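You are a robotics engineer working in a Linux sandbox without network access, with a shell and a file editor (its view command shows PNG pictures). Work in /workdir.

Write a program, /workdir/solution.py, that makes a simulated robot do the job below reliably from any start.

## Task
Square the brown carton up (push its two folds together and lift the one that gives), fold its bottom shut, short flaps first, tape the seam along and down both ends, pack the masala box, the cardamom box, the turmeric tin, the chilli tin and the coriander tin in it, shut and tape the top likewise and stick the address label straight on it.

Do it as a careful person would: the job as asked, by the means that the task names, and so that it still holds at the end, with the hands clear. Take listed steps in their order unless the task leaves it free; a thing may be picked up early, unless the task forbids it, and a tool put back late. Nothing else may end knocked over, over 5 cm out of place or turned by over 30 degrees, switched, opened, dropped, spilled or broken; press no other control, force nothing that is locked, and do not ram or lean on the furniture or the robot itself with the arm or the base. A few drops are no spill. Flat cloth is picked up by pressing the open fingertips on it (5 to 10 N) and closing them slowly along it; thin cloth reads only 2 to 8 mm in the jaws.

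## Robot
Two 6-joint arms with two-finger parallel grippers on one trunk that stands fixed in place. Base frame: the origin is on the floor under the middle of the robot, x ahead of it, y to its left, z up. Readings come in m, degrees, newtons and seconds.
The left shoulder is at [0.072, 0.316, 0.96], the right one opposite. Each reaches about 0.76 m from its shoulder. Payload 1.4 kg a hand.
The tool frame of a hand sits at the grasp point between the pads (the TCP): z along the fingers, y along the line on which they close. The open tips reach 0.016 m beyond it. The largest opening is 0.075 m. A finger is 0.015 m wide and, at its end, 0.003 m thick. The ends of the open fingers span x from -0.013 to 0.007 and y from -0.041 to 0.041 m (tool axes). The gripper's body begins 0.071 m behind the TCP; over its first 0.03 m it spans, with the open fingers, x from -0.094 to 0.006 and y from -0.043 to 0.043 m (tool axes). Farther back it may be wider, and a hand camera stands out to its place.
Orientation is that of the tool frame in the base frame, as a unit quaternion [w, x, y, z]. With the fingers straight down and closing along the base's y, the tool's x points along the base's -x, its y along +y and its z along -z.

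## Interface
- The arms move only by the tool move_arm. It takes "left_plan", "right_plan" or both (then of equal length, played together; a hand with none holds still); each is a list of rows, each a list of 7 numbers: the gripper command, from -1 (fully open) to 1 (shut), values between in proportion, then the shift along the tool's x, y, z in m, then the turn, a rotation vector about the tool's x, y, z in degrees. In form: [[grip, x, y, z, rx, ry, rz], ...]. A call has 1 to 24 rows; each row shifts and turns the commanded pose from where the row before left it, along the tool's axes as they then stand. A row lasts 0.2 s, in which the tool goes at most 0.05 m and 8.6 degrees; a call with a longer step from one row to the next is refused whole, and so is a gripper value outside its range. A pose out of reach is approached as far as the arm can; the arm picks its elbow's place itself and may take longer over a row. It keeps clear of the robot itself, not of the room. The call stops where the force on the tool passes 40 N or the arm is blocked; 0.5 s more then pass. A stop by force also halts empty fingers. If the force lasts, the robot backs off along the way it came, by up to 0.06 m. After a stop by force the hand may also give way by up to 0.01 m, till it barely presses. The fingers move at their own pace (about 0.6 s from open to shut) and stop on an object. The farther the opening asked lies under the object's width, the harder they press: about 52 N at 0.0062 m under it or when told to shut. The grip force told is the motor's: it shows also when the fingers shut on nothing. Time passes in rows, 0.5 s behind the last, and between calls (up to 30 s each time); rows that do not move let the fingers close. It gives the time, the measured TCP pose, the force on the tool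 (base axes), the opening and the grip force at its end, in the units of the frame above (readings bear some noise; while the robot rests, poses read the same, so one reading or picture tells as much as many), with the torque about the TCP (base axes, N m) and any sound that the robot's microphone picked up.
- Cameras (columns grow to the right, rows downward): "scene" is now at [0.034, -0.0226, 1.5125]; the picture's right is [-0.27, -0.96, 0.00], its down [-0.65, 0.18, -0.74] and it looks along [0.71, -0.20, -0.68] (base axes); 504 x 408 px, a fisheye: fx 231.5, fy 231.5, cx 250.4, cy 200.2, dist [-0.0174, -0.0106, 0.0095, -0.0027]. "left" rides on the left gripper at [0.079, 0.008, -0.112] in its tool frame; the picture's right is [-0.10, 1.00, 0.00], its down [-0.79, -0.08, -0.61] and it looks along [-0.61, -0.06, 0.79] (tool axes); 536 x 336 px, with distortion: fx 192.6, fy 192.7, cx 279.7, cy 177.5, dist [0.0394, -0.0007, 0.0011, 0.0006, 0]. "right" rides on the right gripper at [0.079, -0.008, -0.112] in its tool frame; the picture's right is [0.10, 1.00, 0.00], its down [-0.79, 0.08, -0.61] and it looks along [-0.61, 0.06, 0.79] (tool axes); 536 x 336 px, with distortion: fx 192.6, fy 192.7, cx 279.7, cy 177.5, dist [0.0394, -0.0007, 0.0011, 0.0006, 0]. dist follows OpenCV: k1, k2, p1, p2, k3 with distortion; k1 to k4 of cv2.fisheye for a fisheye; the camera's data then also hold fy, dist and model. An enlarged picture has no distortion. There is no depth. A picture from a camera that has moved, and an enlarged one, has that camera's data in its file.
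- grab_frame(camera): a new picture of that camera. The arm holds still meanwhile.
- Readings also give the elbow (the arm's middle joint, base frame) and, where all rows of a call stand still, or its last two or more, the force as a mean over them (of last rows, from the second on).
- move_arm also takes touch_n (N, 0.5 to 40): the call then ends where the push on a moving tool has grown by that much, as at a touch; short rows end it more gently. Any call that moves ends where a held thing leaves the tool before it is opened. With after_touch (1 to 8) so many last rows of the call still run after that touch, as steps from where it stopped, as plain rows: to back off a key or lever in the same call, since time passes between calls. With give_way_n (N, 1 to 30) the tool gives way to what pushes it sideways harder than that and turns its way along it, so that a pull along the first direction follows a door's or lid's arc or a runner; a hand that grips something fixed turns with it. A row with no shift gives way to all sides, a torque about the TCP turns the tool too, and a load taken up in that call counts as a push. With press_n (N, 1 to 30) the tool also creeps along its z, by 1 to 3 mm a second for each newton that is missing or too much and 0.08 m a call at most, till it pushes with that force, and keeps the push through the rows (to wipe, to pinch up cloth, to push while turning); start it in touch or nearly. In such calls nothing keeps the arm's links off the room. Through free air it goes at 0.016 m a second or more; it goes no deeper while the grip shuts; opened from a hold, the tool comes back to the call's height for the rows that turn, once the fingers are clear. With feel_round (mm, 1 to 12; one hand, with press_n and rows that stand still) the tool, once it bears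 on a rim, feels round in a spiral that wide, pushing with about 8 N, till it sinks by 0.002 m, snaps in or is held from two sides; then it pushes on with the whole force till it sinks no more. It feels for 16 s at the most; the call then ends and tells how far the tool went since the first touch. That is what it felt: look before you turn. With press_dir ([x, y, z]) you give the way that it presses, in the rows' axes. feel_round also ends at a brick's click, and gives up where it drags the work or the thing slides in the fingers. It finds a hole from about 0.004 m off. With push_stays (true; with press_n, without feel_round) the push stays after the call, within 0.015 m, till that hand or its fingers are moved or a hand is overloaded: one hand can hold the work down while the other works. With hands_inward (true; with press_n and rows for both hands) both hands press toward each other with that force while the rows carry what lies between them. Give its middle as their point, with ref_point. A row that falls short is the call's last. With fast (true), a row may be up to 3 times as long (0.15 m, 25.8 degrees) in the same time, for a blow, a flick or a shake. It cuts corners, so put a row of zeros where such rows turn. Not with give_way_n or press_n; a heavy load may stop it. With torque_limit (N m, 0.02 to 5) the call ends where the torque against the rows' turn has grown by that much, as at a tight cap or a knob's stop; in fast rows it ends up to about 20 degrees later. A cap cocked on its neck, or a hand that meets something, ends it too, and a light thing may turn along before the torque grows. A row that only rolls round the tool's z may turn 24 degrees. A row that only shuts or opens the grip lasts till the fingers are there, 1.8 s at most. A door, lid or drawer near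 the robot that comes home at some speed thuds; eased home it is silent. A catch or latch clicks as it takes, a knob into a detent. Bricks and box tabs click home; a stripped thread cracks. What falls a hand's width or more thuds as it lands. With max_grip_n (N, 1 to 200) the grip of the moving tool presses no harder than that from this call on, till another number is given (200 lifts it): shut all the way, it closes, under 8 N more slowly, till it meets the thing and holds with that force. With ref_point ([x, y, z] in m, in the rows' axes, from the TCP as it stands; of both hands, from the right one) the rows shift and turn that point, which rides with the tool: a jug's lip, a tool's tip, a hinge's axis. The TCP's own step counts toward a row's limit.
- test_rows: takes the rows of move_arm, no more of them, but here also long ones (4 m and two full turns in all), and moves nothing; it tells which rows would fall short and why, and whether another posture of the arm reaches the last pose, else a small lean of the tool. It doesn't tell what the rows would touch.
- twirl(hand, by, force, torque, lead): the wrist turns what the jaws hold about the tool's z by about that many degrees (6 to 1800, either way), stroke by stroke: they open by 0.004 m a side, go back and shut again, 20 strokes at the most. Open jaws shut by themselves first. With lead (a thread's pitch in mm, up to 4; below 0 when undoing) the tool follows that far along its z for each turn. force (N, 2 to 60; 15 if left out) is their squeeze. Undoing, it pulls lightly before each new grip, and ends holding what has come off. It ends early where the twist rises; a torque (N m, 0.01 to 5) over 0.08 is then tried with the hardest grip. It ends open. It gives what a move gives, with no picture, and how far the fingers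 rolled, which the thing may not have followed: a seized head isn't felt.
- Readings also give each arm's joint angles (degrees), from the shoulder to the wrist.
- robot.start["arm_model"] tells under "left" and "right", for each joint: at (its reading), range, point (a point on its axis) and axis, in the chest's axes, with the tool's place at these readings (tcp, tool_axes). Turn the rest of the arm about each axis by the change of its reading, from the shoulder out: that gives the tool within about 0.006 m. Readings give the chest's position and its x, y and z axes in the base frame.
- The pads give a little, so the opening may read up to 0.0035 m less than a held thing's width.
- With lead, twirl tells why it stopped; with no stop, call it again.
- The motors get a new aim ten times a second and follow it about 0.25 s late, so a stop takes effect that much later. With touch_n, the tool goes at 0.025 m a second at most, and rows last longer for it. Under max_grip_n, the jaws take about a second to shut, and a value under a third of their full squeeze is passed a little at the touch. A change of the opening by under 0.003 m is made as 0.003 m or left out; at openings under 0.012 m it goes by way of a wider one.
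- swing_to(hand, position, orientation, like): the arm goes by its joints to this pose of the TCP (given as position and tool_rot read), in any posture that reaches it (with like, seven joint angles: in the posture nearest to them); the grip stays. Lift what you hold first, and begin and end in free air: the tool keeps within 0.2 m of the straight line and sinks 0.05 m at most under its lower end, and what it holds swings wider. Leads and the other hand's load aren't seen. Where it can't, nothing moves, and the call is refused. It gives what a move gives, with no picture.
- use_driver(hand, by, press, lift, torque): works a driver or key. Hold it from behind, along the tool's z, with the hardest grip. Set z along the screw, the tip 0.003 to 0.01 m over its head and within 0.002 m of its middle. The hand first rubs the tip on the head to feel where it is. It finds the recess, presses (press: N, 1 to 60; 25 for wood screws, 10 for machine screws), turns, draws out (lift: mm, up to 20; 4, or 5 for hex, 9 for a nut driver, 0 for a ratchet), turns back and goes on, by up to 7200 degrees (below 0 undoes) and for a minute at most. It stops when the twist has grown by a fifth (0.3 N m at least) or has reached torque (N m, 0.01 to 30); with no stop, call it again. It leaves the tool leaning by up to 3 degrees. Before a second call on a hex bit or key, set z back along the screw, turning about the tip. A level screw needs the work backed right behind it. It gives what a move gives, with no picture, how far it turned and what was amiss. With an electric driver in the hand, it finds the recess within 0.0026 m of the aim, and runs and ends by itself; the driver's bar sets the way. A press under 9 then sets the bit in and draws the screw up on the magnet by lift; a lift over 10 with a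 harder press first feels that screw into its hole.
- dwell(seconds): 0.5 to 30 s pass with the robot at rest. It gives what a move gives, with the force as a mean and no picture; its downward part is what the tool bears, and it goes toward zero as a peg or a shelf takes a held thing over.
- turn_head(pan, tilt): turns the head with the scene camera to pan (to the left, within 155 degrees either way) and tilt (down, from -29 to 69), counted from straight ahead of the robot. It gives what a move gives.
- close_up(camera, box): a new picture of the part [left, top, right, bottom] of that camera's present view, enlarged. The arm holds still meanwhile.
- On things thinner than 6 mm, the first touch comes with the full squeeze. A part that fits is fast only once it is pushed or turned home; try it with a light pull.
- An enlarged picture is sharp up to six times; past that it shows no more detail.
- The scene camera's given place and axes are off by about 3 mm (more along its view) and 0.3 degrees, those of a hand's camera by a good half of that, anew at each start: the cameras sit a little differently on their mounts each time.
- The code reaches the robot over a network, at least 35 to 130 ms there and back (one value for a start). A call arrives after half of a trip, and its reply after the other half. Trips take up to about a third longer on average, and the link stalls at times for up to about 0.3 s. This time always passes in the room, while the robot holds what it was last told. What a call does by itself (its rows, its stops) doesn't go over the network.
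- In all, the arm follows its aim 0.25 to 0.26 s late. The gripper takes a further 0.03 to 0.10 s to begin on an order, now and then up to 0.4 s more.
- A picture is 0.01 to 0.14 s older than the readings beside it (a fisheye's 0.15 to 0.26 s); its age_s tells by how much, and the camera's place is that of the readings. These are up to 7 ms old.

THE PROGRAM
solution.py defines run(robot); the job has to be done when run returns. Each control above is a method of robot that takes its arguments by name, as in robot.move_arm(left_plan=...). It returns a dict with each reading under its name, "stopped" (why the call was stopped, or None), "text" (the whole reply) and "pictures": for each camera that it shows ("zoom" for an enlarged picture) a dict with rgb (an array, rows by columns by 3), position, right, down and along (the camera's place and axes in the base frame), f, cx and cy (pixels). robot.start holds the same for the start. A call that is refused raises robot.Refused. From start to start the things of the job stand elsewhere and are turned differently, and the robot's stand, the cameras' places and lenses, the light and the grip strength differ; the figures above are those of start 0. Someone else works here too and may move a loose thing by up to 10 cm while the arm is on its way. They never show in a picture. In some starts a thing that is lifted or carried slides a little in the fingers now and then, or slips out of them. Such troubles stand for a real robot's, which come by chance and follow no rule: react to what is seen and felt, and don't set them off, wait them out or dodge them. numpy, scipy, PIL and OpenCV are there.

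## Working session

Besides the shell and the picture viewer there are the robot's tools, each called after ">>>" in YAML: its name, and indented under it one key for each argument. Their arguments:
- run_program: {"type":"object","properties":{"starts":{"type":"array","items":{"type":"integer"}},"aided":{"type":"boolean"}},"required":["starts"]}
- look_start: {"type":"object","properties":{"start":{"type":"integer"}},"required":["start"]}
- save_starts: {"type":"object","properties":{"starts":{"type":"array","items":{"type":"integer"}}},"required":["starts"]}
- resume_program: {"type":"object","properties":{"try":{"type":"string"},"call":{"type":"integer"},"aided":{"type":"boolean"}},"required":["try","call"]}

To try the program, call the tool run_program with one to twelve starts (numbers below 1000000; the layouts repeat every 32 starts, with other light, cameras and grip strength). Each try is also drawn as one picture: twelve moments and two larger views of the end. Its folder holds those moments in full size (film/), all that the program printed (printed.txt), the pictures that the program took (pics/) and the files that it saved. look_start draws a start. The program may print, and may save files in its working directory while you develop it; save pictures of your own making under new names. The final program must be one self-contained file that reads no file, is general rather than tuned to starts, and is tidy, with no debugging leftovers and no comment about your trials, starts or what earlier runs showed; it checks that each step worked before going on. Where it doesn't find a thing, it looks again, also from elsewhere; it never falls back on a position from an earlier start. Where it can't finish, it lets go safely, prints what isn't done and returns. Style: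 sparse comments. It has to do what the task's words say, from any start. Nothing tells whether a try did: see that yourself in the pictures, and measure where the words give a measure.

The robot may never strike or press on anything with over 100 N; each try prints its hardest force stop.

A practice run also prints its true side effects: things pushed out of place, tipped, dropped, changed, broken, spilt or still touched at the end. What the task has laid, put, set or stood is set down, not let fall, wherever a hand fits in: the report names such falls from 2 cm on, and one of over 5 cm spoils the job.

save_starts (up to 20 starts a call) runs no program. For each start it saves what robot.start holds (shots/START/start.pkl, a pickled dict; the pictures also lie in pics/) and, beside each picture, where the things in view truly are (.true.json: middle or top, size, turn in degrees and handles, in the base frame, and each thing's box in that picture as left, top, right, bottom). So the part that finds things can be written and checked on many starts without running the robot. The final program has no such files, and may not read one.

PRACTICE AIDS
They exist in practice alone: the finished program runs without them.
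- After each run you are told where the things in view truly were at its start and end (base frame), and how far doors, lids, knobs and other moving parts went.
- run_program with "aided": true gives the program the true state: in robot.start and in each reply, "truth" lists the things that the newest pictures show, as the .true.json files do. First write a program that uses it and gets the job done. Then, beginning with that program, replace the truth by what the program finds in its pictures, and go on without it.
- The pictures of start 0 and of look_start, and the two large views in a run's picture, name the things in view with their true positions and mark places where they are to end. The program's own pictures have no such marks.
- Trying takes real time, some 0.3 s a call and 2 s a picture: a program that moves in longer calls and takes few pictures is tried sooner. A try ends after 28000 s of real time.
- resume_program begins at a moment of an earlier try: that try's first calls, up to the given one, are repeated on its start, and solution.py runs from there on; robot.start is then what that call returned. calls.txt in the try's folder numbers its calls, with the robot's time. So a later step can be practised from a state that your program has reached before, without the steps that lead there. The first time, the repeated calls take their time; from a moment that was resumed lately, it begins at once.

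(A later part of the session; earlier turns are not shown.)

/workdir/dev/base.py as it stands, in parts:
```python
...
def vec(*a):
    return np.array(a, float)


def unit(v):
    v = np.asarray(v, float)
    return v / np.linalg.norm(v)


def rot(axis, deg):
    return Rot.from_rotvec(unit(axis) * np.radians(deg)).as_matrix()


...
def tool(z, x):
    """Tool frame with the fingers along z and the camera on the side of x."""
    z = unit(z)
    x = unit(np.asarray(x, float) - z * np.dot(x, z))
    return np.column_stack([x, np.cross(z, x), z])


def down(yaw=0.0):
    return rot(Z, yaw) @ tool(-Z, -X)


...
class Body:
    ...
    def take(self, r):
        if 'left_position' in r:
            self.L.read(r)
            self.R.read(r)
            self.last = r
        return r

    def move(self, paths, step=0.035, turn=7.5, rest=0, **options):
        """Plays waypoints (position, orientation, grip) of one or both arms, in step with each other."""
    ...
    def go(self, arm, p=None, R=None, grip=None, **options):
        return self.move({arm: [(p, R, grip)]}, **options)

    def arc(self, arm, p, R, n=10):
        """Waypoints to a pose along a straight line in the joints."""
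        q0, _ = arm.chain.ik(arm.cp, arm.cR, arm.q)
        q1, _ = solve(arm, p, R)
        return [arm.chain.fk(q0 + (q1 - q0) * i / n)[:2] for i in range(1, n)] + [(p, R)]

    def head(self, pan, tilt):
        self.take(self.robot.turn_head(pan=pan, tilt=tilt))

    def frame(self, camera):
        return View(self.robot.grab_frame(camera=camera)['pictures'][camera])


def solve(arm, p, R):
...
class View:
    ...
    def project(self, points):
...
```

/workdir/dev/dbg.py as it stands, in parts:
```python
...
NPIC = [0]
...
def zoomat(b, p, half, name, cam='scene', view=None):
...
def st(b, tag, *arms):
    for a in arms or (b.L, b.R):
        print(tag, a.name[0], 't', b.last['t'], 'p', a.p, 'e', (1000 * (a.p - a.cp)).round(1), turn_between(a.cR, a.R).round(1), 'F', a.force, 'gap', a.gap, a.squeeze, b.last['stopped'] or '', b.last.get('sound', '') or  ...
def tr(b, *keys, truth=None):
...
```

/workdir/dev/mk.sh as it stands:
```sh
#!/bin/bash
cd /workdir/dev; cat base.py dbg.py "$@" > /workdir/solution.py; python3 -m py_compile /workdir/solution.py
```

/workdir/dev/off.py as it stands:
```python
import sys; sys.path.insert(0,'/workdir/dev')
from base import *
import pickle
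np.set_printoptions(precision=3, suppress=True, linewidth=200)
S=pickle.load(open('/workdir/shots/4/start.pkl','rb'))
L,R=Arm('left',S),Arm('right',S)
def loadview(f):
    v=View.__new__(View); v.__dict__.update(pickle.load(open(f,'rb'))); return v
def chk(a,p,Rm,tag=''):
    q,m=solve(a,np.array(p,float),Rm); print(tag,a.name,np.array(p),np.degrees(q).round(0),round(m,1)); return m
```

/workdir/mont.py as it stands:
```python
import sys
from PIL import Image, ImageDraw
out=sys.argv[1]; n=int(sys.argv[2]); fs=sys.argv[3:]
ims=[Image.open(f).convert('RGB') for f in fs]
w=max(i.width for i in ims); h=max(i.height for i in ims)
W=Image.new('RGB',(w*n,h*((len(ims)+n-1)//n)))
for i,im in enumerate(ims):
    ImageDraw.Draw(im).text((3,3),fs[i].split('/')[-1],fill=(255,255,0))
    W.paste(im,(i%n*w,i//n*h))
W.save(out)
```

>>> run_program:
  starts: [4]
  aided: true

```text
start 4: the program ran to its end; ended at 33 s after 27 calls; force stops 0; side effects: none; picture: runs/007_start4/film.png
truly, at the start (base frame, m): brown carton middle [0.415, 0.075, 0.742], turned -90.0 degrees; masala box middle [0.519, 0.409, 0.758], turned 13.0 degrees; brown carton inside top [0.37, 0.075, 0.818], turned -90.0 degrees; cardamom box middle [0.475, 0.239, 0.758], turned 13.0 degrees; turmeric tin middle [0.418, 0.329, 0.76], turned 102.0 degrees; chilli tin middle [0.416, 0.47, 0.76], turned 54.0 degrees; coriander tin middle [0.642, 0.329, 0.76], turned -43.0 degrees; address label middle [0.405, -0.43, 0.815], turned -90.0 degrees; label feeder middle [0.431, -0.43, 0.777], turned -90.0 degrees; red tape gun middle [0.438, -0.281, 0.769], turned 2.0 degrees; brown carton left bottom flap middle [0.33, 0.11, 0.748], turned to 0.0 degrees (shut 90.0, open 0.0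); brown carton left wall middle [0.415, 0.11, 0.748], turned to 2.0 degrees (shut 90.0, open 0.0); brown carton front bottom flap middle [0.326, 0.075, 0.742], turned to 0.0 degrees (shut 90.0, open 0.0); brown carton left top flap middle [0.5, 0.11, 0.748], turned to 0.0 degrees (shut 90.0, open 0.0); brown carton front top flap middle [0.504, 0.075, 0.742], turned to 0.0 degrees (shut 90.0, open 0.0); brown carton right bottom flap middle [0.33, -0.11, 0.744], turned to -0.0 degrees (shut 90.0, open 0.0)
truly, at the end (base frame, m): brown carton middle [0.415, 0.075, 0.742], turned -90.0 degrees; masala box middle [0.519, 0.409, 0.758], turned 13.0 degrees; brown carton inside top [0.37, 0.075, 0.818], turned -90.0 degrees; cardamom box middle [0.477, 0.238, 0.758], turned 14.0 degrees; turmeric tin middle [0.418, 0.329, 0.76], turned 102.0 degrees; chilli tin middle [0.416, 0.47, 0.76], turned 54.0 degrees; coriander tin middle [0.642, 0.329, 0.76], turned -43.0 degrees; address label middle [0.405, -0.43, 0.815], turned -90.0 degrees; brown carton left wall middle [0.415, 0.11, 0.748], turned to 2.0 degrees (shut 90.0, open 0.0); brown carton left bottom flap middle [0.33, 0.11, 0.748], turned to 0.0 degrees (shut 90.0, open 0.0); brown carton left top flap middle [0.5, 0.11, 0.748], turned to 0.0 degrees (shut 90.0, open 0.0); brown carton front bottom flap middle [0.326, 0.075, 0.742], turned to 0.0 degrees (shut 90.0, open 0.0); brown carton front top flap middle [0.504, 0.075, 0.742], turned to 0.0 degrees (shut 90.0, open 0.0); brown carton back wall middle [0.415, -0.075, 0.751], turned to 178.0 degrees (shut 90.0, open 0.0); brown carton back top flap middle [0.504, -0.075, 0.751], turned to 0.0 degrees (shut 90.0, open 0.0); brown carton back bottom flap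 middle [0.326, -0.075, 0.751], turned to 0.0 degrees (shut 90.0, open 0.0)
truly, parts that move: brown carton left bottom flap turns from 90 (shut) to 0 (open) degrees: 0 at the start, 0 to 0 on the way, 0 at the end; brown carton left wall turns from 90 (shut) to 0 (open) degrees: 2 at the start, 2 to 2 on the way, 2 at the end; brown carton front bottom flap turns from 90 (shut) to 0 (open) degrees: 0 at the start, 0 to 0 on the way, 0 at the end; brown carton left top flap turns from 90 (shut) to 0 (open) degrees: 0 at the start, 0 to 0 on the way, 0 at the end; brown carton front top flap turns from 90 (shut) to 0 (open) degrees: 0 at the start, 0 to 0 on the way, 0 at the end; brown carton right bottom flap turns from 90 (shut) to 0 (open) degrees: -0 at the start, -0 to -0 on the way, -0 at the end; brown carton right wall turns from 90 (shut) to 0 (open) degrees: 2 at the start, 2 to 2 on the way, 2 at the end; brown carton back wall turns from 90 (shut) to 0 (open) degrees: 178 at the start, 178 to 178 on the way, 178 at the end
F [ 1.6  0.9 -1.8] gap 0.0 40.4  
in r t 11.5 p [ 0.4123 -0.1928  0.7748] e [-2.2 -3.5 -1. ] [1.1 0.7 0. ] F [ 0.8 -0.4 -1.2] gap 0.0 34.4  
   truth: brown carton [0.415, 0.075, 0.742] yaw -90.0 tilt 0; bw=178; fbf=0; lbf=0; ltf=0; lw=2; rbf=-0; rw=2
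arc10 l t 12.7 p [0.4132 0.1938 0.7567] e [-0.9 -0.2 -0.9] [0.1 0.4 0.4] F [ 0.5  0.5 -0.5] gap 0.0 41.0  
arc10 r t 12.7 p [ 0.4152 -0.185   0.7995] e [ 0.7 -2.  -1.5] [ 1.  -0.2 -0.5] F [ 1.5  0.3 -2.7] gap 0.0 33.9  
   truth: brown carton [0.415, 0.075, 0.742] yaw -90.0 tilt 0; bw=178; fbf=0; lbf=0; ltf=0; lw=2; rbf=-0; rw=2
arc20 l t 14.2 p [0.4132 0.1938 0.7567] e [-0.9 -0.2 -0.9] [0.1 0.4 0.4] F [ 0.3  0.4 -0.6] gap 0.0 41.7  
arc20 r t 14.2 p [ 0.4161 -0.1787  0.823 ] e [ 1.6 -2.4 -2.4] [ 1.  -0.2 -0.5] F [ 0.5 -0.7 -1.5] gap 0.0 34.0  
   truth: brown carton [0.415, 0.075, 0.742] yaw -90.0 tilt 0; bw=178; fbf=0; lbf=0; ltf=0; lw=2; rbf=-0; rw=2
arc35 l t 16.1 p [0.4132 0.1938 0.7567] e [-0.9 -0.2 -0.9] [0.1 0.4 0.4] F [ 1.5  0.5 -1. ] gap 0.0 40.2  
arc35 r t 16.1 p [ 0.4153 -0.1597  0.8563] e [ 0.8 -1.5 -2.7] [ 1.  -0.1 -0.6] F [-0.3 -0.1 -2.7] gap 0.0 34.1  
   truth: brown carton [0.415, 0.075, 0.742] yaw -90.0 tilt 0; bw=178; fbf=0; ftf=0; lbf=0; ltf=0; lw=2; rbf=-0; rw=2
arc50 l t 17.8 p [0.4132 0.1938 0.7567] e [-0.9 -0.2 -0.9] [0.1 0.4 0.4] F [ 0.6  0.9 -1.5] gap 0.0 40.9  
arc50 r t 17.8 p [ 0.4156 -0.1314  0.8833] e [ 1.1  0.3 -3.6] [ 1.  -0.1 -0.6] F [ 0.3  0.2 -2. ] gap 0.0 33.9  
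   truth: brown carton [0.415, 0.075, 0.742] yaw -90.0 tilt 0; bw=178; fbf=0; ftf=0; lbf=0; ltf=0; lw=2; rbf=-0; rw=2
arc70 l t 20.0 p [0.4132 0.1938 0.7567] e [-0.9 -0.2 -0.9] [0.1 0.4 0.4] F [ 1.7  0.3 -1.1] gap 0.0 40.5  
arc70 r t 20.0 p [ 0.4164 -0.086   0.907 ] e [ 1.9  0.6 -5.1] [ 0.9 -0.  -0.7] F [ 0.  -0.4 -2.4] gap 0.0 33.8  
   truth: bbf=0; brown carton [0.415, 0.075, 0.742] yaw -90.0 tilt 0; bw=178; fbf=0; ftf=0; lbf=0; ltf=0; lw=2; rw=2
arc90 l t 22.1 p [0.4132 0.1938 0.7567] e [-0.9 -0.2 -0.9] [0.1 0.4 0.4] F [ 1.7 -0.1 -0.7] gap 0.0 41.1  
arc90 r t 22.1 p [ 0.4137 -0.0361  0.9163] e [-0.8 -0.8 -4.5] [ 1.3  0.5 -0.3] F [-4.  -1.5  0.2] gap 0.0 34.3  
   truth: bbf=0; brown carton [0.415, 0.075, 0.742] yaw -90.0 tilt 0; bw=178; fbf=0; ftf=0; lbf=0; ltf=0; lw=2; rw=2
   truth: brown carton [0.415, 0.075, 0.742] yaw -90.0 tilt 0; bw=178; fbf=0; ftf=0; lbf=0; ltf=0; lw=2; rbf=-0; rw=2
   truth: brown carton [0.415, 0.075, 0.742] yaw -90.0 tilt 0; bw=178; fbf=0; ftf=0; lbf=0; ltf=0; lw=2; rbf=-0; rw=2
```

```bash
cd /workdir/runs/007_start4; head -12 printed.txt; python3 /workdir/mont.py /tmp/a.png 3 p01*.png p02*.png p03*.png
```

```text
above l t 3.9 p [0.411  0.2019 0.7777] e [-4.   1.9  2.7] [-0.7  0.8 -0.1] F [-0.6  0.1  1.5] gap 0.0 41.6  
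above r t 3.9 p [ 0.4119 -0.206   0.7763] e [-3.1 -1.   1.3] [ 0.6  1.2 -0.1] F [-0.9 -0.7  3.9] gap 0.0 34.3  
   [t=5.9] STOP stopped in row 7 (left hand): the force on the tool changed by as much as was asked; the commanded pose now lies on the row's line, as far along as the tool got
touch l t 5.9 p [0.4141 0.2    0.7566] e [0. 0. 0.] [0. 0. 0.] F [-0.2 -0.1 -2.5] gap 0.0 40.8 stopped in row 7 (left hand): the force on the tool changed by as much as was asked; the commanded pose now lies on the row's line, as far along as the tool got 
after l t 6.9 p [0.4151 0.1997 0.7566] e [ 1.  -0.3  0. ] [-0.1 -0.   0. ] F [-0.2   0.37 -1.31] gap 0.0 40.9  
   [t=8.3] STOP stopped in row 4 (right hand): the force on the tool changed by as much as was asked; the commanded pose now lies on the row's line, as far along as the tool got
touch r t 8.3 p [ 0.4145 -0.2013  0.7748] e [0. 0. 0.] [0. 0. 0.] F [ 0.7  1.4 -1.1] gap 0.0 34.3 stopped in row 4 (right hand): the force on the tool changed by as much as was asked; the commanded pose now lies on the row's line, as far along as the tool got 
after r t 9.3 p [ 0.4141 -0.202   0.775 ] e [-0.4 -0.7  0.2] [ 0.5 -0.   0.1] F [ 2.46  0.73 -1.42] gap 0.0 34.2  
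in l t 11.5 p [0.4132 0.1938 0.7567] e [-0.9 -0.2 -0.9] [0.1 0.4 0.4] F [ 1.6  0.9 -1.8] gap 0.0 40.4  
in r t 11.5 p [ 0.4123 -0.1928  0.7748] e [-2.2 -3.5 -1. ] [1.1 0.7 0. ] F [ 0.8 -0.4 -1.2] gap 0.0 34.4  
   truth: brown carton [0.415, 0.075, 0.742] yaw -90.0 tilt 0; bw=178; fbf=0; lbf=0; ltf=0; lw=2; rbf=-0; rw=2
arc10 l t 12.7 p [0.4132 0.1938 0.7567] e [-0.9 -0.2 -0.9] [0.1 0.4 0.4] F [ 0.5  0.5 -0.5] gap 0.0 41.0  
```

View /tmp/a.png

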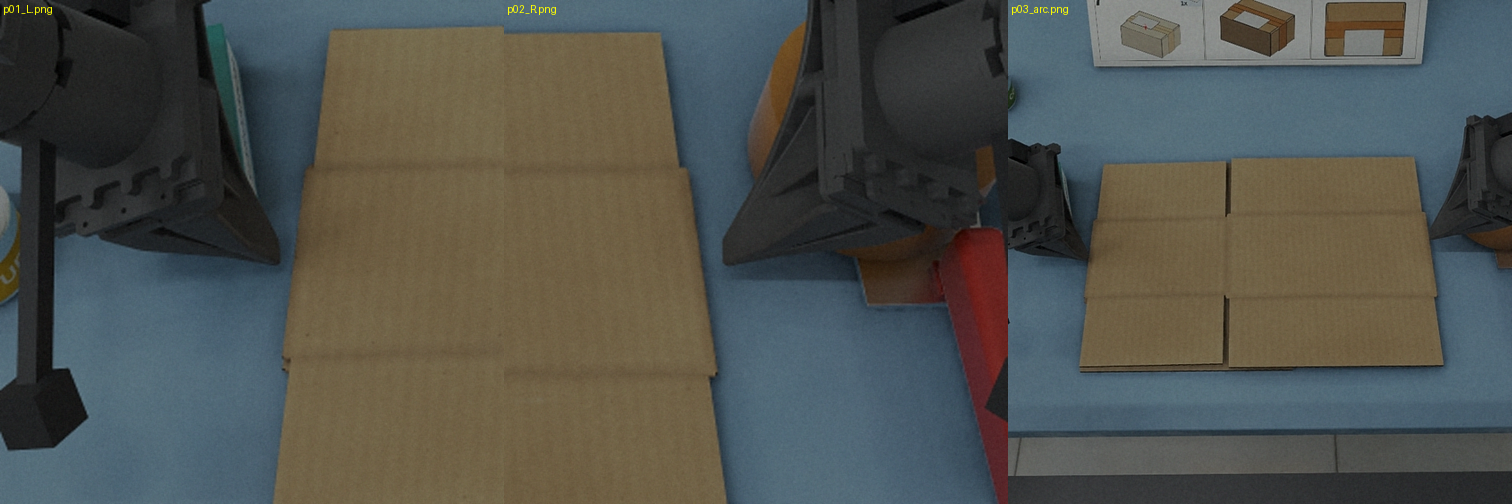

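```bash
cd /workdir/dev; cat > e4.py <<'E'
def run(robot):
    b = Body(robot); L, R = b.L, b.R
    b.head(-10, 55)
    v = b.frame('scene'); b.sceneview = v
    P = vec(0.36, -0.06, 1.02)
    d = unit(P - v.o)
    zf = unit(np.cross(d, Y) * -1)
    zf = zf if zf[0] > 0 else -zf
    poses = [('top', tool(zf, d), -1), ('topc', tool(zf, d), 1), ('side', tool(zf, Y), 1), ('side2', tool(zf, -Y), -1), ('dn', down(), 1), ('dn90', down(90), 1)]
    for name, Rt, g in poses:
        p = P if name[:2] != 'dn' else vec(0.33, -0.1, 0.93)
        q, m = solve(R, p, Rt); print(name, np.degrees(q), m)
        if m < 0: continue
        R.grip = g
        b.move({R: b.arc(R, p, Rt)}, rest=2); st(b, name, R)
        z = zoomat(b, R.p - R.R @ vec(0.01, 0, 0.07), 60, name)
        pickle.dump((R.p, R.R), open('p%02d_pose.pkl' % NPIC[0], 'wb'))
E
./mk.sh e4.py
```

```text
(no output)
```

>>> run_program:
  starts: [4]

```text
start 4: the program ran to its end; ended at 10 s after 6 calls; force stops 0; side effects: none; picture: runs/008_start4/film.png
truly, at the start (base frame, m): brown carton middle [0.415, 0.075, 0.742], turned -90.0 degrees; masala box middle [0.519, 0.409, 0.758], turned 13.0 degrees; brown carton inside top [0.37, 0.075, 0.818], turned -90.0 degrees; cardamom box middle [0.475, 0.239, 0.758], turned 13.0 degrees; turmeric tin middle [0.418, 0.329, 0.76], turned 102.0 degrees; chilli tin middle [0.416, 0.47, 0.76], turned 54.0 degrees; coriander tin middle [0.642, 0.329, 0.76], turned -43.0 degrees; address label middle [0.405, -0.43, 0.815], turned -90.0 degrees; label feeder middle [0.431, -0.43, 0.777], turned -90.0 degrees; red tape gun middle [0.438, -0.281, 0.769], turned 2.0 degrees; brown carton left bottom flap middle [0.33, 0.11, 0.748], turned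 to 0.0 degrees (shut 90.0, open 0.0); brown carton left wall middle [0.415, 0.11, 0.748], turned to 2.0 degrees (shut 90.0, open 0.0); brown carton front bottom flap middle [0.326, 0.075, 0.742], turned to 0.0 degrees (shut 90.0, open 0.0); brown carton left top flap middle [0.5, 0.11, 0.748], turned to 0.0 degrees (shut 90.0, open 0.0); brown carton front top flap middle [0.504, 0.075, 0.742], turned to 0.0 degrees (shut 90.0, open 0.0); brown carton right bottom flap middle [0.33, -0.11, 0.744], turned to -0.0 degrees (shut 90.0, open 0.0)
truly, at the end (base frame, m): brown carton middle [0.415, 0.075, 0.742], turned -90.0 degrees; masala box middle [0.519, 0.409, 0.758], turned 13.0 degrees; brown carton inside top [0.37, 0.075, 0.818], turned -90.0 degrees; cardamom box middle [0.475, 0.239, 0.758], turned 13.0 degrees; turmeric tin middle [0.418, 0.329, 0.76], turned 102.0 degrees; chilli tin middle [0.416, 0.47, 0.76], turned 54.0 degrees; coriander tin middle [0.642, 0.329, 0.76], turned -43.0 degrees; brown carton back bottom flap middle [0.326, -0.075, 0.751], turned to 0.0 degrees (shut 90.0, open 0.0); brown carton back wall middle [0.415, -0.075, 0.751], turned to 178.0 degrees (shut 90.0, open 0.0); brown carton back top flap middle [0.504, -0.075, 0.751], turned to 0.0 degrees (shut 90.0, open 0.0); brown carton front bottom flap middle [0.326, 0.075, 0.742], turned to 0.0 degrees (shut 90.0, open 0.0); brown carton left bottom flap middle [0.33, 0.11, 0.748], turned to 0.0 degrees (shut 90.0, open 0.0); red tape gun middle [0.438, -0.281, 0.769], turned 2.0 degrees; brown carton left wall middle [0.415, 0.11, 0.748], turned to 2.0 degrees (shut 90.0, open 0.0); brown carton front top flap middle [0.504, 0.075, 0.742], turned to 0.0 degrees (shut 90.0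, open 0.0); brown carton left top flap middle [0.5, 0.11, 0.748], turned to 0.0 degrees (shut 90.0, open 0.0)
truly, parts that move: brown carton left bottom flap turns from 90 (shut) to 0 (open) degrees: 0 at the start, 0 to 0 on the way, 0 at the end; brown carton left wall turns from 90 (shut) to 0 (open) degrees: 2 at the start, 2 to 2 on the way, 2 at the end; brown carton front bottom flap turns from 90 (shut) to 0 (open) degrees: 0 at the start, 0 to 0 on the way, 0 at the end; brown carton left top flap turns from 90 (shut) to 0 (open) degrees: 0 at the start, 0 to 0 on the way, 0 at the end; brown carton front top flap turns from 90 (shut) to 0 (open) degrees: 0 at the start, 0 to 0 on the way, 0 at the end; brown carton right bottom flap turns from 90 (shut) to 0 (open) degrees: -0 at the start, -0 to -0 on the way, -0 at the end; brown carton back bottom flap turns from 90 (shut) to 0 (open) degrees: 0 at the start, 0 to 0 on the way, 0 at the end; brown carton back wall turns from 90 (shut) to 0 (open) degrees: 178 at the start, 178 to 178 on the way, 178 at the end
top [  60.3182   44.1329  141.9029 -150.9316  135.2592  -49.981 ] -62.931639835490515
topc [  60.3182   44.1329  141.9029 -150.9316  135.2592  -49.981 ] -62.931639835490515
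side [  50.0378   52.5533  146.6532 -156.8412  128.8013   55.5031] -68.84116331200632
side2 [ 59.9761  40.3539 107.9307  67.1056 224.9355  45.0957] -46.935475600404985
dn [32.4687 22.8078 88.5281 68.6691 89.9984 32.4719] 19.33092749134895
dn r t 4.6 p [ 0.3272 -0.1018  0.9331] e [-2.8 -1.8  3.1] [-0.2  0.3 -0.9] F [-3.63 -1.75 -0.89] gap 0.0 41.1  
dn90 [ 42.0889  20.9368  91.1354  67.9335  89.9988 -47.9086] 20.06653137082999
dn90 r t 9.9 p [ 0.3282 -0.0998  0.929 ] e [-1.8  0.2 -1. ] [-0.4  0.1  0.6] F [1.79 1.55 0.21] gap 0.0 41.6
```

```bash
cd /workdir/dev; cat > e4.py <<'E'
def run(robot):
    b = Body(robot); L, R = b.L, b.R
    b.head(0, 55)
    b.go(L, vec(0.25, 0.45, 0.98))
    v = b.frame('scene'); b.sceneview = v
    P = vec(0.33, 0.05, 1.08)
    d = unit((P - v.o) * vec(1, 0, 1))
    poses = [('top', tool(Y, d), -1), ('topc', tool(Y, d), 1), ('side', tool(Y, np.cross(Y, d)), 1), ('side', tool(Y, np.cross(Y, d)), -1), ('side2', tool(Y, -np.cross(Y, d)), 1)]
    for name, Rt, g in poses:
        p = P
        q, m = solve(R, p, Rt); print(name, np.degrees(q), m)
        if m < 0: continue
        R.grip = g
        b.move({R: b.arc(R, p, Rt)}, rest=2); st(b, name, R)
        z = zoomat(b, R.p - R.R @ vec(0.0, 0, 0.07), 55, name)
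        pickle.dump((R.p, R.R), open('p%02d_pose.pkl' % NPIC[0], 'wb'))
E
./mk.sh e4.py; cat > ov.py <<'E'
from off import *
import glob
d=sys.argv[1]; ims=[]
for f in sorted(glob.glob(d+'/p*_pose.pkl')):
    p,Rm=pickle.load(open(f,'rb')); g=[x for x in glob.glob(f[:-8]+'*.pkl') if 'pose' not in x][0]
    v=loadview(g); im=cv2.resize(np.clip(v.rgb*1.6,0,255).astype(np.uint8),None,fx=1.5,fy=1.5)
    dirv=Rm.T@unit(p-v.o); ax=1 if abs(dirv[0])>abs(dirv[1]) else 0
    for z in np.arange(-0.2,0.021,0.02):
        for u in np.arange(-0.1,0.101,0.02):
            c=np.zeros(3); c[2]=z; c[ax]=u
            if ax==1: c[0]=0.0 if z>-0.03 else -0.02
            uv=(v.project(p+Rm@c)+.5)*1.5
            cv2.circle(im,tuple(uv.astype(int)),3 if abs(u)<1e-6 else 2,(255,0,0) if abs(u)<1e-6 or abs(z)<1e-6 else (255,255,0) if u>0 else (0,255,255),-1)
    ims.append(im)
while len(ims)%3: ims.append(ims[0]*0)
cv2.imwrite('/tmp/a.png',np.vstack([np.hstack(ims[i:i+3]) for i in range(0,len(ims),3)])[...,::-1])
E
```

```text
(no output)
```

>>> run_program:
  starts: [4]
  aided: true

```text
start 4: the program ran to its end; ended at 23 s after 12 calls; force stops 0; side effects: none; picture: runs/009_start4/film.png
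truly, at the start (base frame, m): brown carton middle [0.415, 0.075, 0.742], turned -90.0 degrees; masala box middle [0.519, 0.409, 0.758], turned 13.0 degrees; brown carton inside top [0.37, 0.075, 0.818], turned -90.0 degrees; cardamom box middle [0.475, 0.239, 0.758], turned 13.0 degrees; turmeric tin middle [0.418, 0.329, 0.76], turned 102.0 degrees; chilli tin middle [0.416, 0.47, 0.76], turned 54.0 degrees; coriander tin middle [0.642, 0.329, 0.76], turned -43.0 degrees; address label middle [0.405, -0.43, 0.815], turned -90.0 degrees; label feeder middle [0.431, -0.43, 0.777], turned -90.0 degrees; red tape gun middle [0.438, -0.281, 0.769], turned 2.0 degrees; brown carton left bottom flap middle [0.33, 0.11, 0.748], turned to 0.0 degrees (shut 90.0, open 0.0); brown carton left wall middle [0.415, 0.11, 0.748], turned to 2.0 degrees (shut 90.0, open 0.0); brown carton front bottom flap middle [0.326, 0.075, 0.742], turned to 0.0 degrees (shut 90.0, open 0.0); brown carton left top flap middle [0.5, 0.11, 0.748], turned to 0.0 degrees (shut 90.0, open 0.0); brown carton front top flap middle [0.504, 0.075, 0.742], turned to 0.0 degrees (shut 90.0, open 0.0); brown carton right bottom flap middle [0.33, -0.11, 0.744], turned to -0.0 degrees (shut 90.0, open 0.0)
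truly, at the end (base frame, m): brown carton middle [0.415, 0.075, 0.742], turned -90.0 degrees; masala box middle [0.519, 0.409, 0.758], turned 13.0 degrees; brown carton inside top [0.37, 0.075, 0.818], turned -90.0 degrees; cardamom box middle [0.475, 0.239, 0.758], turned 13.0 degrees; turmeric tin middle [0.418, 0.329, 0.76], turned 102.0 degrees; chilli tin middle [0.416, 0.47, 0.76], turned 54.0 degrees; coriander tin middle [0.642, 0.329, 0.76], turned -43.0 degrees; address label middle [0.405, -0.43, 0.815], turned -90.0 degrees; brown carton left bottom flap middle [0.33, 0.11, 0.748], turned to 0.0 degrees (shut 90.0, open 0.0); brown carton front bottom flap middle [0.326, 0.075, 0.742], turned to 0.0 degrees (shut 90.0, open 0.0); brown carton left wall middle [0.415, 0.11, 0.748], turned to 2.0 degrees (shut 90.0, open 0.0); brown carton back bottom flap middle [0.326, -0.075, 0.751], turned to 0.0 degrees (shut 90.0, open 0.0); brown carton back wall middle [0.415, -0.075, 0.751], turned to 178.0 degrees (shut 90.0, open 0.0); brown carton left top flap middle [0.5, 0.11, 0.748], turned to 0.0 degrees (shut 90.0, open 0.0); brown carton front top flap middle [0.504, 0.075, 0.742], turned to 0.0 degrees (shut 90.0, open 0.0); brown carton back top flap middle [0.504, -0.075, 0.751], turned to 0.0 degrees (shut 90.0, open 0.0)
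truly, parts that move: brown carton left bottom flap turns from 90 (shut) to 0 (open) degrees: 0 at the start, 0 to 0 on the way, 0 at the end; brown carton left wall turns from 90 (shut) to 0 (open) degrees: 2 at the start, 2 to 2 on the way, 2 at the end; brown carton front bottom flap turns from 90 (shut) to 0 (open) degrees: 0 at the start, 0 to 0 on the way, 0 at the end; brown carton left top flap turns from 90 (shut) to 0 (open) degrees: 0 at the start, 0 to 0 on the way, 0 at the end; brown carton front top flap turns from 90 (shut) to 0 (open) degrees: 0 at the start, 0 to 0 on the way, 0 at the end; brown carton right bottom flap turns from 90 (shut) to 0 (open) degrees: -0 at the start, -0 to -0 on the way, -0 at the end; brown carton right wall turns from 90 (shut) to 0 (open) degrees: 2 at the start, 2 to 2 on the way, 2 at the end; brown carton back bottom flap turns from 90 (shut) to 0 (open) degrees: 0 at the start, 0 to 0 on the way, 0 at the end
top [ 36.9479  -3.5828 132.7276 -39.1263  36.9308 -36.1649] 34.93080092886935
top r t 9.7 p [0.3306 0.049  1.0759] e [ 0.6 -1.  -4.1] [0.1 0.7 1.1] F [2.83 2.13 0.55] gap 0.075 0.0  
topc [ 36.9479  -3.5828 132.7276 -39.1263  36.9308 -36.1649] 34.93080092886935
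topc r t 13.4 p [0.3302 0.0487 1.0761] e [ 0.2 -1.3 -3.9] [0.  0.4 1. ] F [-0.14 -0.24  0.02] gap 0.0 40.6  
side [ 30.9738   8.325  122.6705 -41.0269  30.9616  53.8807] 28.961625122779182
side r t 18.8 p [0.3291 0.0504 1.0777] e [-0.9  0.4 -2.3] [ 0.5 -0.3  0.2] F [-3.64 -2.01 -0.39] gap 0.0 41.1  
side [ 30.9738   8.325  122.6705 -41.0269  30.9616  53.8807] 28.961625122779182
side r t 22.7 p [0.33   0.0509 1.0791] e [ 0.   0.9 -0.9] [ 0.2 -0.1 -0.1] F [-2.1  -0.76  0.16] gap 0.075 0.1  
side2 [  38.0424    3.7597  142.3025  -56.0728   38.0399 -126.1479] -8.147909966257885
```

```bash
cd /workdir/dev; python3 ov.py ../runs/009_start4
```

```text
(no output)
```

View /tmp/a.png

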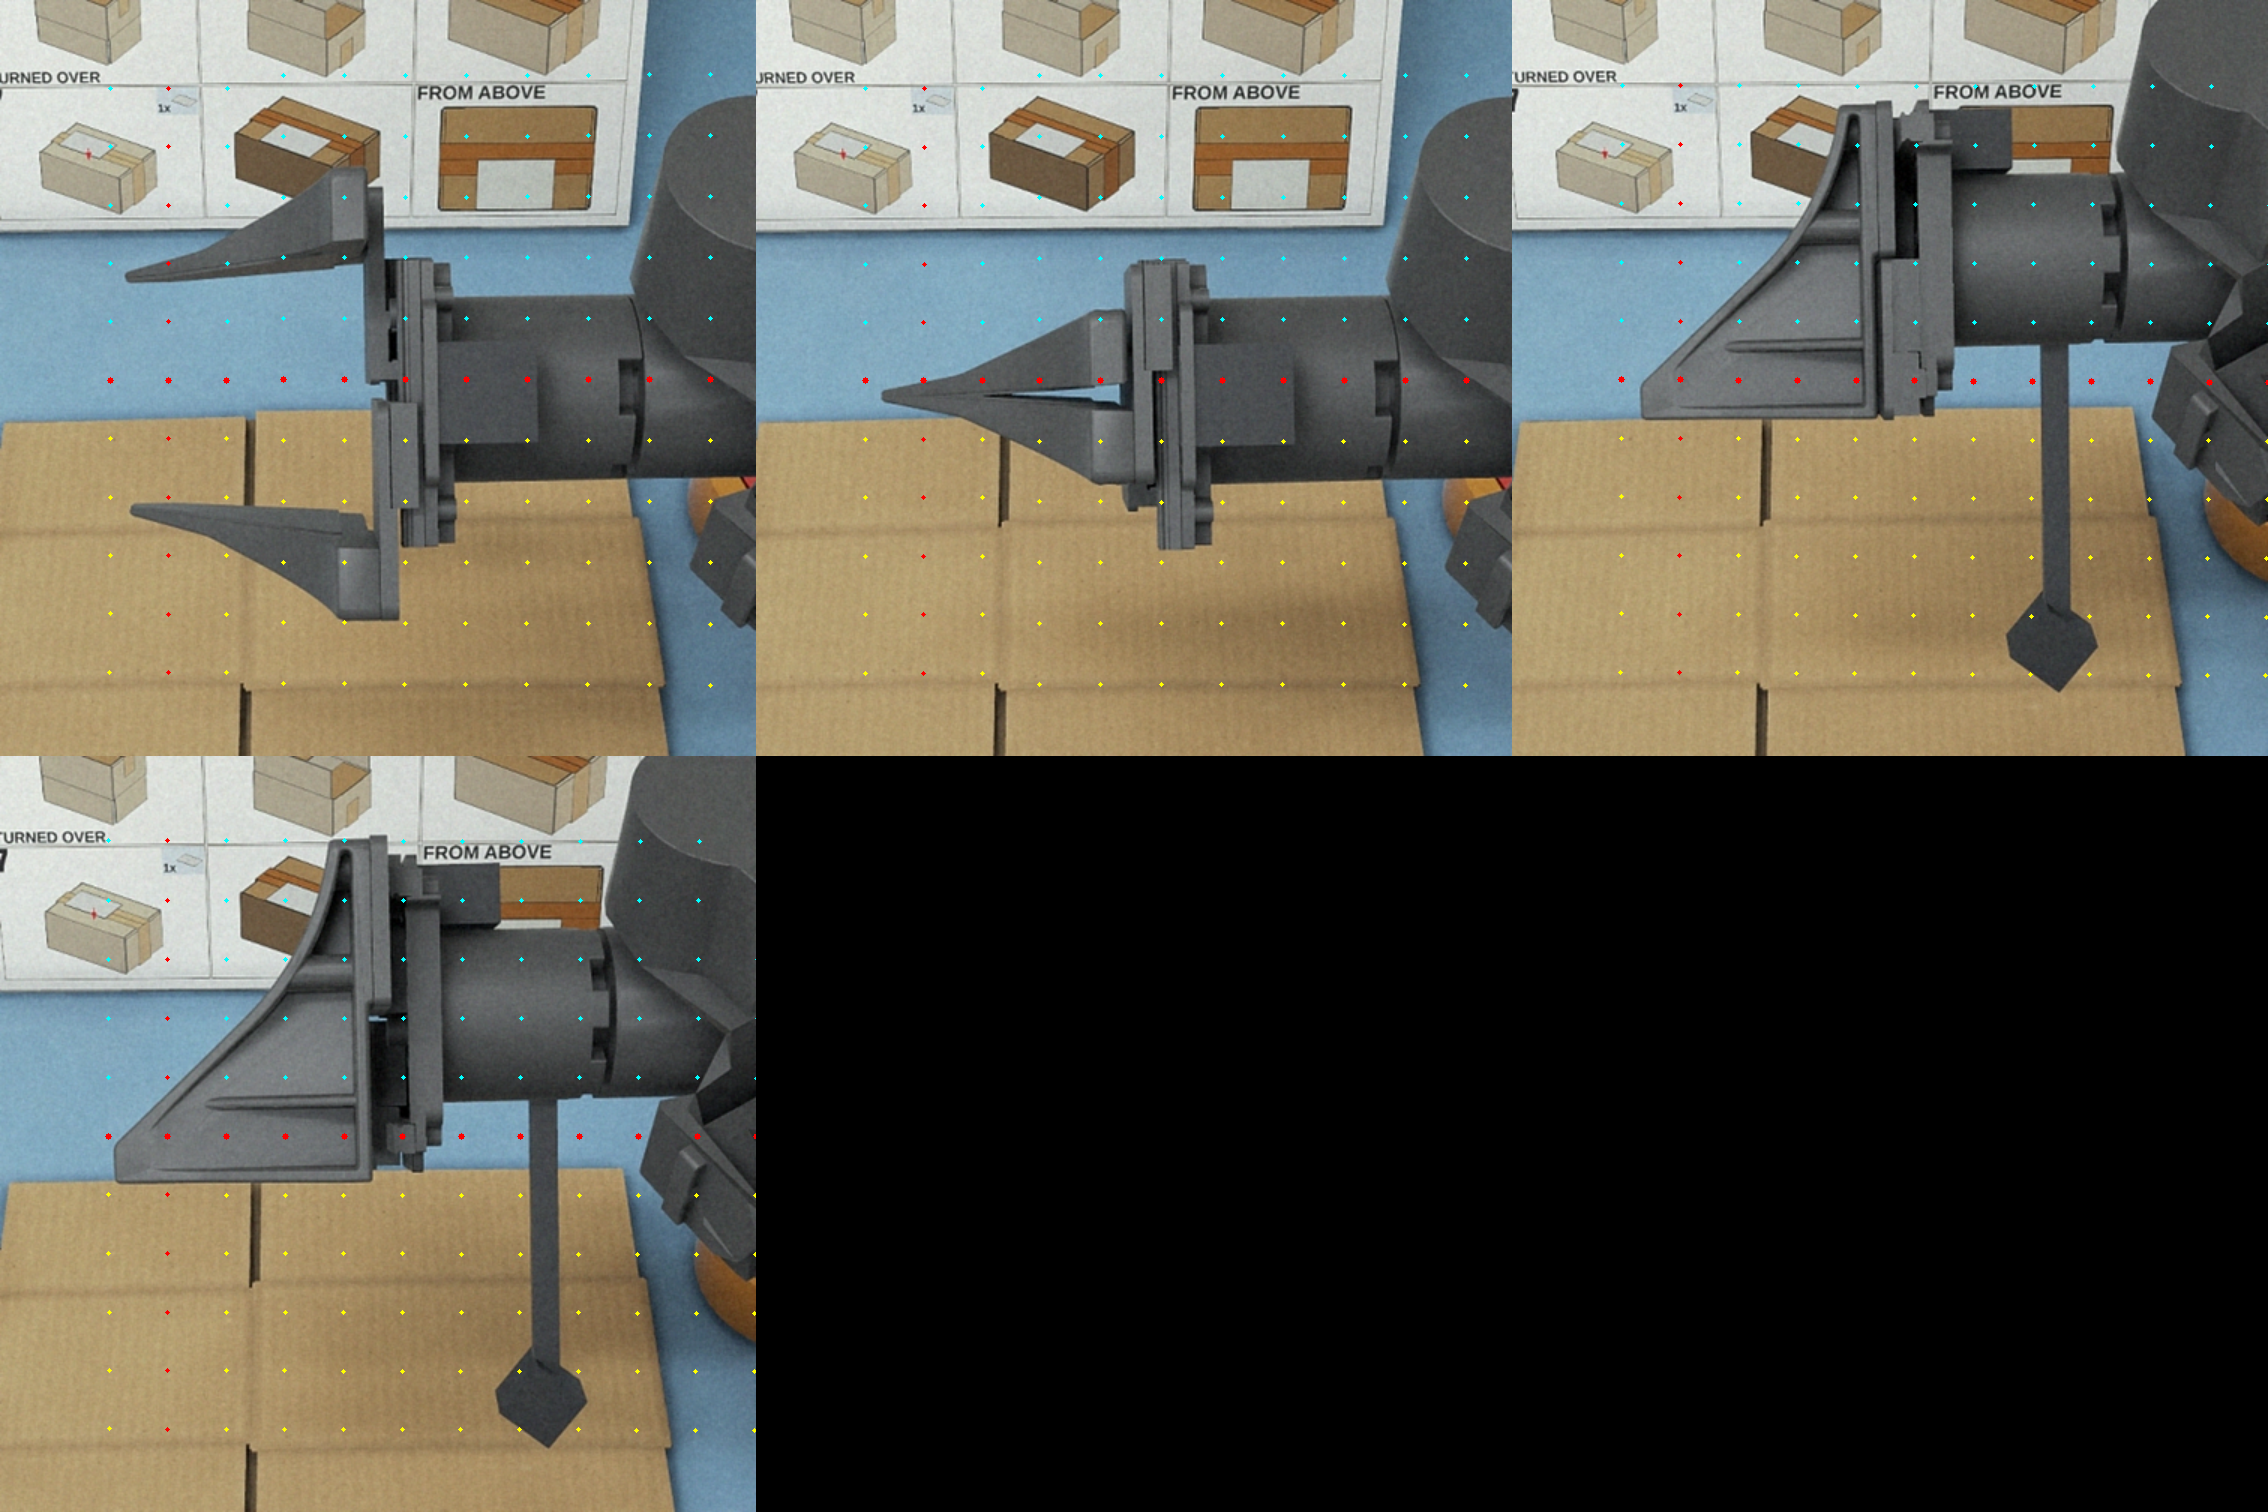

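```bash
cd /workdir/dev; cat > e3.py <<'E'
def run(robot):
    b = Body(robot); L, R = b.L, b.R
    b.head(0, 58)
    RL = rot(X, -20) @ rot(Y, -5) @ down(); RR = rot(Y, -5) @ down()
    b.move({L: [(vec(0.415, 0.20, 0.85), RL, 1), (vec(0.415, 0.20, 0.775),)], R: [(vec(0.405, -0.197, 0.86), RR, 1), (vec(0.405, -0.197, 0.775),)]})
    st(b, 'above')
    for a in (L, R):
        b.go(a, a.cp - 0.03 * Z, press_n=4, step=0.004) if 0 else b.go(a, vec(a.cp[0], a.cp[1], 0.755), step=0.005)
        st(b, 'touch', a)
    v = b.frame('scene'); b.sceneview = v
    zoomat(b, L.p, 25, 'L'); zoomat(b, R.p, 25, 'R')
    b.move({L: [(L.cp - 0.008 * Y,)], R: [(R.cp + 0.014 * Y+0.001*Z,)]}, step=0.004); st(b, 'in'); tr(b, 'now', 'brown carton')
    p0 = R.cp.copy()
    for k, ang in enumerate([10, 20, 35, 50, 70, 90]):
        a = np.radians(ang)
        b.go(R, p0 + vec(0, 0.15 * (1 - np.cos(a)) + 0.004, 0.135 * np.sin(a)), rot(X, min(ang, 60)) @ RR, step=0.01); st(b, 'arc%d' % ang); 
        zoomat(b, vec(0.4, 0, 0.8), 70, 'arc'); tr(b, 'now', 'brown carton', truth=b.truth)
    b.go(R, R.cp + vec(0, -0.1, 0.03), step=0.01)
    for i in range(2):
        b.take(robot.dwell(seconds=3))
        zoomat(b, vec(0.4, 0, 0.8), 70, 'free'); tr(b, 'now', 'brown carton', truth=b.truth)
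E
./mk.sh e3.py
```

```text
(no output)
```

>>> run_program:
  starts: [4]
  aided: true

```text
start 4: the program ran to its end; ended at 31 s after 25 calls; force stops 0; side effects: cardamom box is still touched; picture: runs/010_start4/film.png
truly, at the start (base frame, m): brown carton middle [0.415, 0.075, 0.742], turned -90.0 degrees; masala box middle [0.519, 0.409, 0.758], turned 13.0 degrees; brown carton inside top [0.37, 0.075, 0.818], turned -90.0 degrees; cardamom box middle [0.475, 0.239, 0.758], turned 13.0 degrees; turmeric tin middle [0.418, 0.329, 0.76], turned 102.0 degrees; chilli tin middle [0.416, 0.47, 0.76], turned 54.0 degrees; coriander tin middle [0.642, 0.329, 0.76], turned -43.0 degrees; address label middle [0.405, -0.43, 0.815], turned -90.0 degrees; label feeder middle [0.431, -0.43, 0.777], turned -90.0 degrees; red tape gun middle [0.438, -0.281, 0.769], turned 2.0 degrees; brown carton left bottom flap middle [0.33, 0.11, 0.748], turned to 0.0 degrees (shut 90.0, open 0.0); brown carton left wall middle [0.415, 0.11, 0.748], turned to 2.0 degrees (shut 90.0, open 0.0); brown carton front bottom flap middle [0.326, 0.075, 0.742], turned to 0.0 degrees (shut 90.0, open 0.0); brown carton left top flap middle [0.5, 0.11, 0.748], turned to 0.0 degrees (shut 90.0, open 0.0); brown carton front top flap middle [0.504, 0.075, 0.742], turned to 0.0 degrees (shut 90.0, open 0.0); brown carton right bottom flap middle [0.33, -0.11, 0.744], turned to -0.0 degrees (shut 90.0, open 0.0)
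truly, at the end (base frame, m): brown carton middle [0.415, 0.08, 0.742], turned -90.0 degrees; masala box middle [0.519, 0.409, 0.758], turned 13.0 degrees; brown carton inside top [0.37, 0.079, 0.818], turned -90.0 degrees; cardamom box middle [0.478, 0.233, 0.764], turned 14.0 degrees; turmeric tin middle [0.418, 0.329, 0.76], turned 102.0 degrees; chilli tin middle [0.416, 0.47, 0.76], turned 54.0 degrees; coriander tin middle [0.642, 0.329, 0.76], turned -43.0 degrees; address label middle [0.405, -0.43, 0.815], turned -90.0 degrees; brown carton left wall middle [0.415, 0.115, 0.748], turned to 2.0 degrees (shut 90.0, open 0.0); brown carton left bottom flap middle [0.33, 0.114, 0.748], turned to 0.0 degrees (shut 90.0, open 0.0); brown carton left top flap middle [0.5, 0.115, 0.748], turned to 0.0 degrees (shut 90.0, open 0.0); brown carton front bottom flap middle [0.326, 0.079, 0.742], turned to 0.0 degrees (shut 90.0, open 0.0); brown carton front top flap middle [0.504, 0.08, 0.742], turned to 0.0 degrees (shut 90.0, open 0.0); brown carton right wall middle [0.415, -0.106, 0.744], turned to 2.0 degrees (shut 90.0, open 0.0); brown carton back wall middle [0.415, -0.07, 0.751], turned to 178.0 degrees (shut 90.0, open 0.0); brown carton right bottom flap middle [0.331, -0.106, 0.744], turned to -0.0 degrees (shut 90.0, open 0.0)
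truly, parts that move: brown carton left bottom flap turns from 90 (shut) to 0 (open) degrees: 0 at the start, 0 to 0 on the way, 0 at the end; brown carton left wall turns from 90 (shut) to 0 (open) degrees: 2 at the start, 2 to 2 on the way, 2 at the end; brown carton front bottom flap turns from 90 (shut) to 0 (open) degrees: 0 at the start, 0 to 0 on the way, 0 at the end; brown carton left top flap turns from 90 (shut) to 0 (open) degrees: 0 at the start, 0 to 0 on the way, 0 at the end; brown carton front top flap turns from 90 (shut) to 0 (open) degrees: 0 at the start, 0 to 0 on the way, 0 at the end; brown carton right bottom flap turns from 90 (shut) to 0 (open) degrees: -0 at the start, -0 to -0 on the way, -0 at the end; brown carton right wall turns from 90 (shut) to 0 (open) degrees: 2 at the start, 2 to 2 on the way, 2 at the end; brown carton back wall turns from 90 (shut) to 0 (open) degrees: 178 at the start, 178 to 178 on the way, 178 at the end
0.2 0.4] F [-2.7  0.6  5.5] gap 0.0 40.8  
in r t 9.0 p [ 0.4059 -0.1843  0.7571] e [ 0.9 -1.3  1.1] [-0.  -0.4 -0.7] F [-3.1 -1.7  0.7] gap 0.0 34.3  
   truth: bbf=0; brown carton [0.415, 0.078, 0.742] yaw -90.0 tilt 0; bw=178; lbf=0; ltf=0; lw=2; rbf=-0; rw=2
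arc10 l t 10.3 p [0.4152 0.1889 0.7585] e [ 0.2 -3.1  3.5] [1.2 0.1 0.4] F [-3.7  0.3  4.7] gap 0.0 41.0  
arc10 r t 10.3 p [ 0.4058 -0.1786  0.778 ] e [ 0.8 -1.9 -1.4] [ 1.  -0.1  0.5] F [ 2.6  1.  -1.4] gap 0.0 33.5  
   truth: bbf=0; brown carton [0.415, 0.08, 0.742] yaw -90.0 tilt 0; bw=178; lbf=0; ltf=0; lw=2; rbf=-0; rw=2
arc20 l t 12.0 p [0.4152 0.1889 0.7585] e [ 0.2 -3.1  3.5] [1.2 0.1 0.4] F [-3.5 -0.4  4.6] gap 0.0 40.5  
arc20 r t 12.0 p [ 0.4079 -0.1721  0.801 ] e [ 2.9 -2.1 -1.2] [ 0.7 -0.2  0.5] F [ 4.2  0.7 -2. ] gap 0.0 33.7  
   truth: bbf=0; brown carton [0.415, 0.08, 0.742] yaw -90.0 tilt 0; bw=178; lbf=0; ltf=0; lw=2; rbf=-0; rw=2
arc35 l t 13.7 p [0.4152 0.189  0.7584] e [ 0.2 -3.   3.4] [1.2 0.1 0.4] F [-3.4 -0.6  3.9] gap 0.0 41.4  
arc35 r t 13.7 p [ 0.404  -0.1543  0.8304] e [-1.  -2.4 -3. ] [1.2 0.4 0.5] F [ 4.3  1.6 -1.1] gap 0.0 34.1  
   truth: bbf=0; brown carton [0.415, 0.08, 0.742] yaw -90.0 tilt 0; bw=178; fbf=0; lbf=0; ltf=0; lw=2; rbf=-0; rw=2
arc50 l t 15.4 p [0.4152 0.189  0.7584] e [ 0.2 -3.   3.4] [1.2 0.1 0.4] F [-1.7  0.4  4.6] gap 0.0 40.9  
arc50 r t 15.4 p [ 0.4037 -0.1287  0.8556] e [-1.3 -3.3 -3.8] [ 1.4  0.3 -0.1] F [ 4.   0.7 -0.7] gap 0.0 34.0  
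   truth: brown carton [0.415, 0.08, 0.742] yaw -90.0 tilt 0; bw=178; fbf=0; ftf=0; lbf=0; ltf=0; lw=2; rbf=-0; rw=2
arc70 l t 17.7 p [0.4152 0.1891 0.7583] e [ 0.2 -2.9  3.3] [1.2 0.1 0.4] F [-3.7 -0.2  4.6] gap 0.0 40.7  
arc70 r t 17.7 p [ 0.4038 -0.0838  0.8794] e [-1.2 -3.5 -3.5] [ 0.9  0.2 -0. ] F [ 1.6 -0.4 -0.8] gap 0.0 33.7  
   truth: bbf=0; brown carton [0.415, 0.08, 0.742] yaw -90.0 tilt 0; bw=178; fbf=0; ftf=0; lbf=0; ltf=0; lw=2; rw=2
arc90 l t 19.8 p [0.4152 0.1892 0.7583] e [ 0.2 -2.8  3.3] [1.2 0.1 0.4] F [-2.6  0.3  4.5] gap 0.0 40.9  
arc90 r t 19.8 p [ 0.4016 -0.0299  0.8913] e [-3.4 -0.9  0.3] [-0.3  0.9 -0.2] F [-3.6 -0.6  1. ] gap 0.0 34.0  
   truth: bbf=0; brown carton [0.415, 0.08, 0.742] yaw -90.0 tilt 0; bw=178; fbf=0; ftf=0; lbf=0; ltf=0; lw=2; rw=2
   truth: brown carton [0.415, 0.08, 0.742] yaw -90.0 tilt 0; bw=178; fbf=0; ftf=0; lbf=0; ltf=0; lw=2; rbf=-0; rw=2
   truth: brown carton [0.415, 0.08, 0.742] yaw -90.0 tilt 0; bw=178; fbf=0; ftf=0; lbf=0; ltf=0; lw=2; rbf=-0; rw=2
```

```bash
cd /workdir/runs/010_start4; head -8 printed.txt; python3 /workdir/mont.py /tmp/a.png 4 p01*.png p02*.png p03*.png p05*png p07*png p08*png p09*png p10*png
```

```text
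above l t 3.9 p [0.4112 0.202  0.7782] e [-3.8  2.   3.2] [-0.6  0.8  0.2] F [-0.4  0.   1.5] gap 0.0 41.6  
above r t 3.9 p [ 0.4011 -0.1969  0.7778] e [-3.9  0.1  2.8] [ 0.1  1.  -0.6] F [-0.3 -0.2  2.1] gap 0.0 34.3  
touch l t 5.3 p [0.4134 0.1992 0.7604] e [-1.6 -0.8  5.4] [0.5 0.5 0.2] F [-2.6  0.9  9.2] gap 0.0 40.8  
touch r t 6.8 p [ 0.4034 -0.1964  0.7574] e [-1.6  0.6  2.4] [-0.3  0.2 -0.6] F [ 0.3 -0.2  0.8] gap 0.0 33.8  
in l t 9.0 p [0.4152 0.189  0.7586] e [ 0.2 -3.   3.6] [1.2 0.2 0.4] F [-2.7  0.6  5.5] gap 0.0 40.8  
in r t 9.0 p [ 0.4059 -0.1843  0.7571] e [ 0.9 -1.3  1.1] [-0.  -0.4 -0.7] F [-3.1 -1.7  0.7] gap 0.0 34.3  
   truth: bbf=0; brown carton [0.415, 0.078, 0.742] yaw -90.0 tilt 0; bw=178; lbf=0; ltf=0; lw=2; rbf=-0; rw=2
arc10 l t 10.3 p [0.4152 0.1889 0.7585] e [ 0.2 -3.1  3.5] [1.2 0.1 0.4] F [-3.7  0.3  4.7] gap 0.0 41.0  
```

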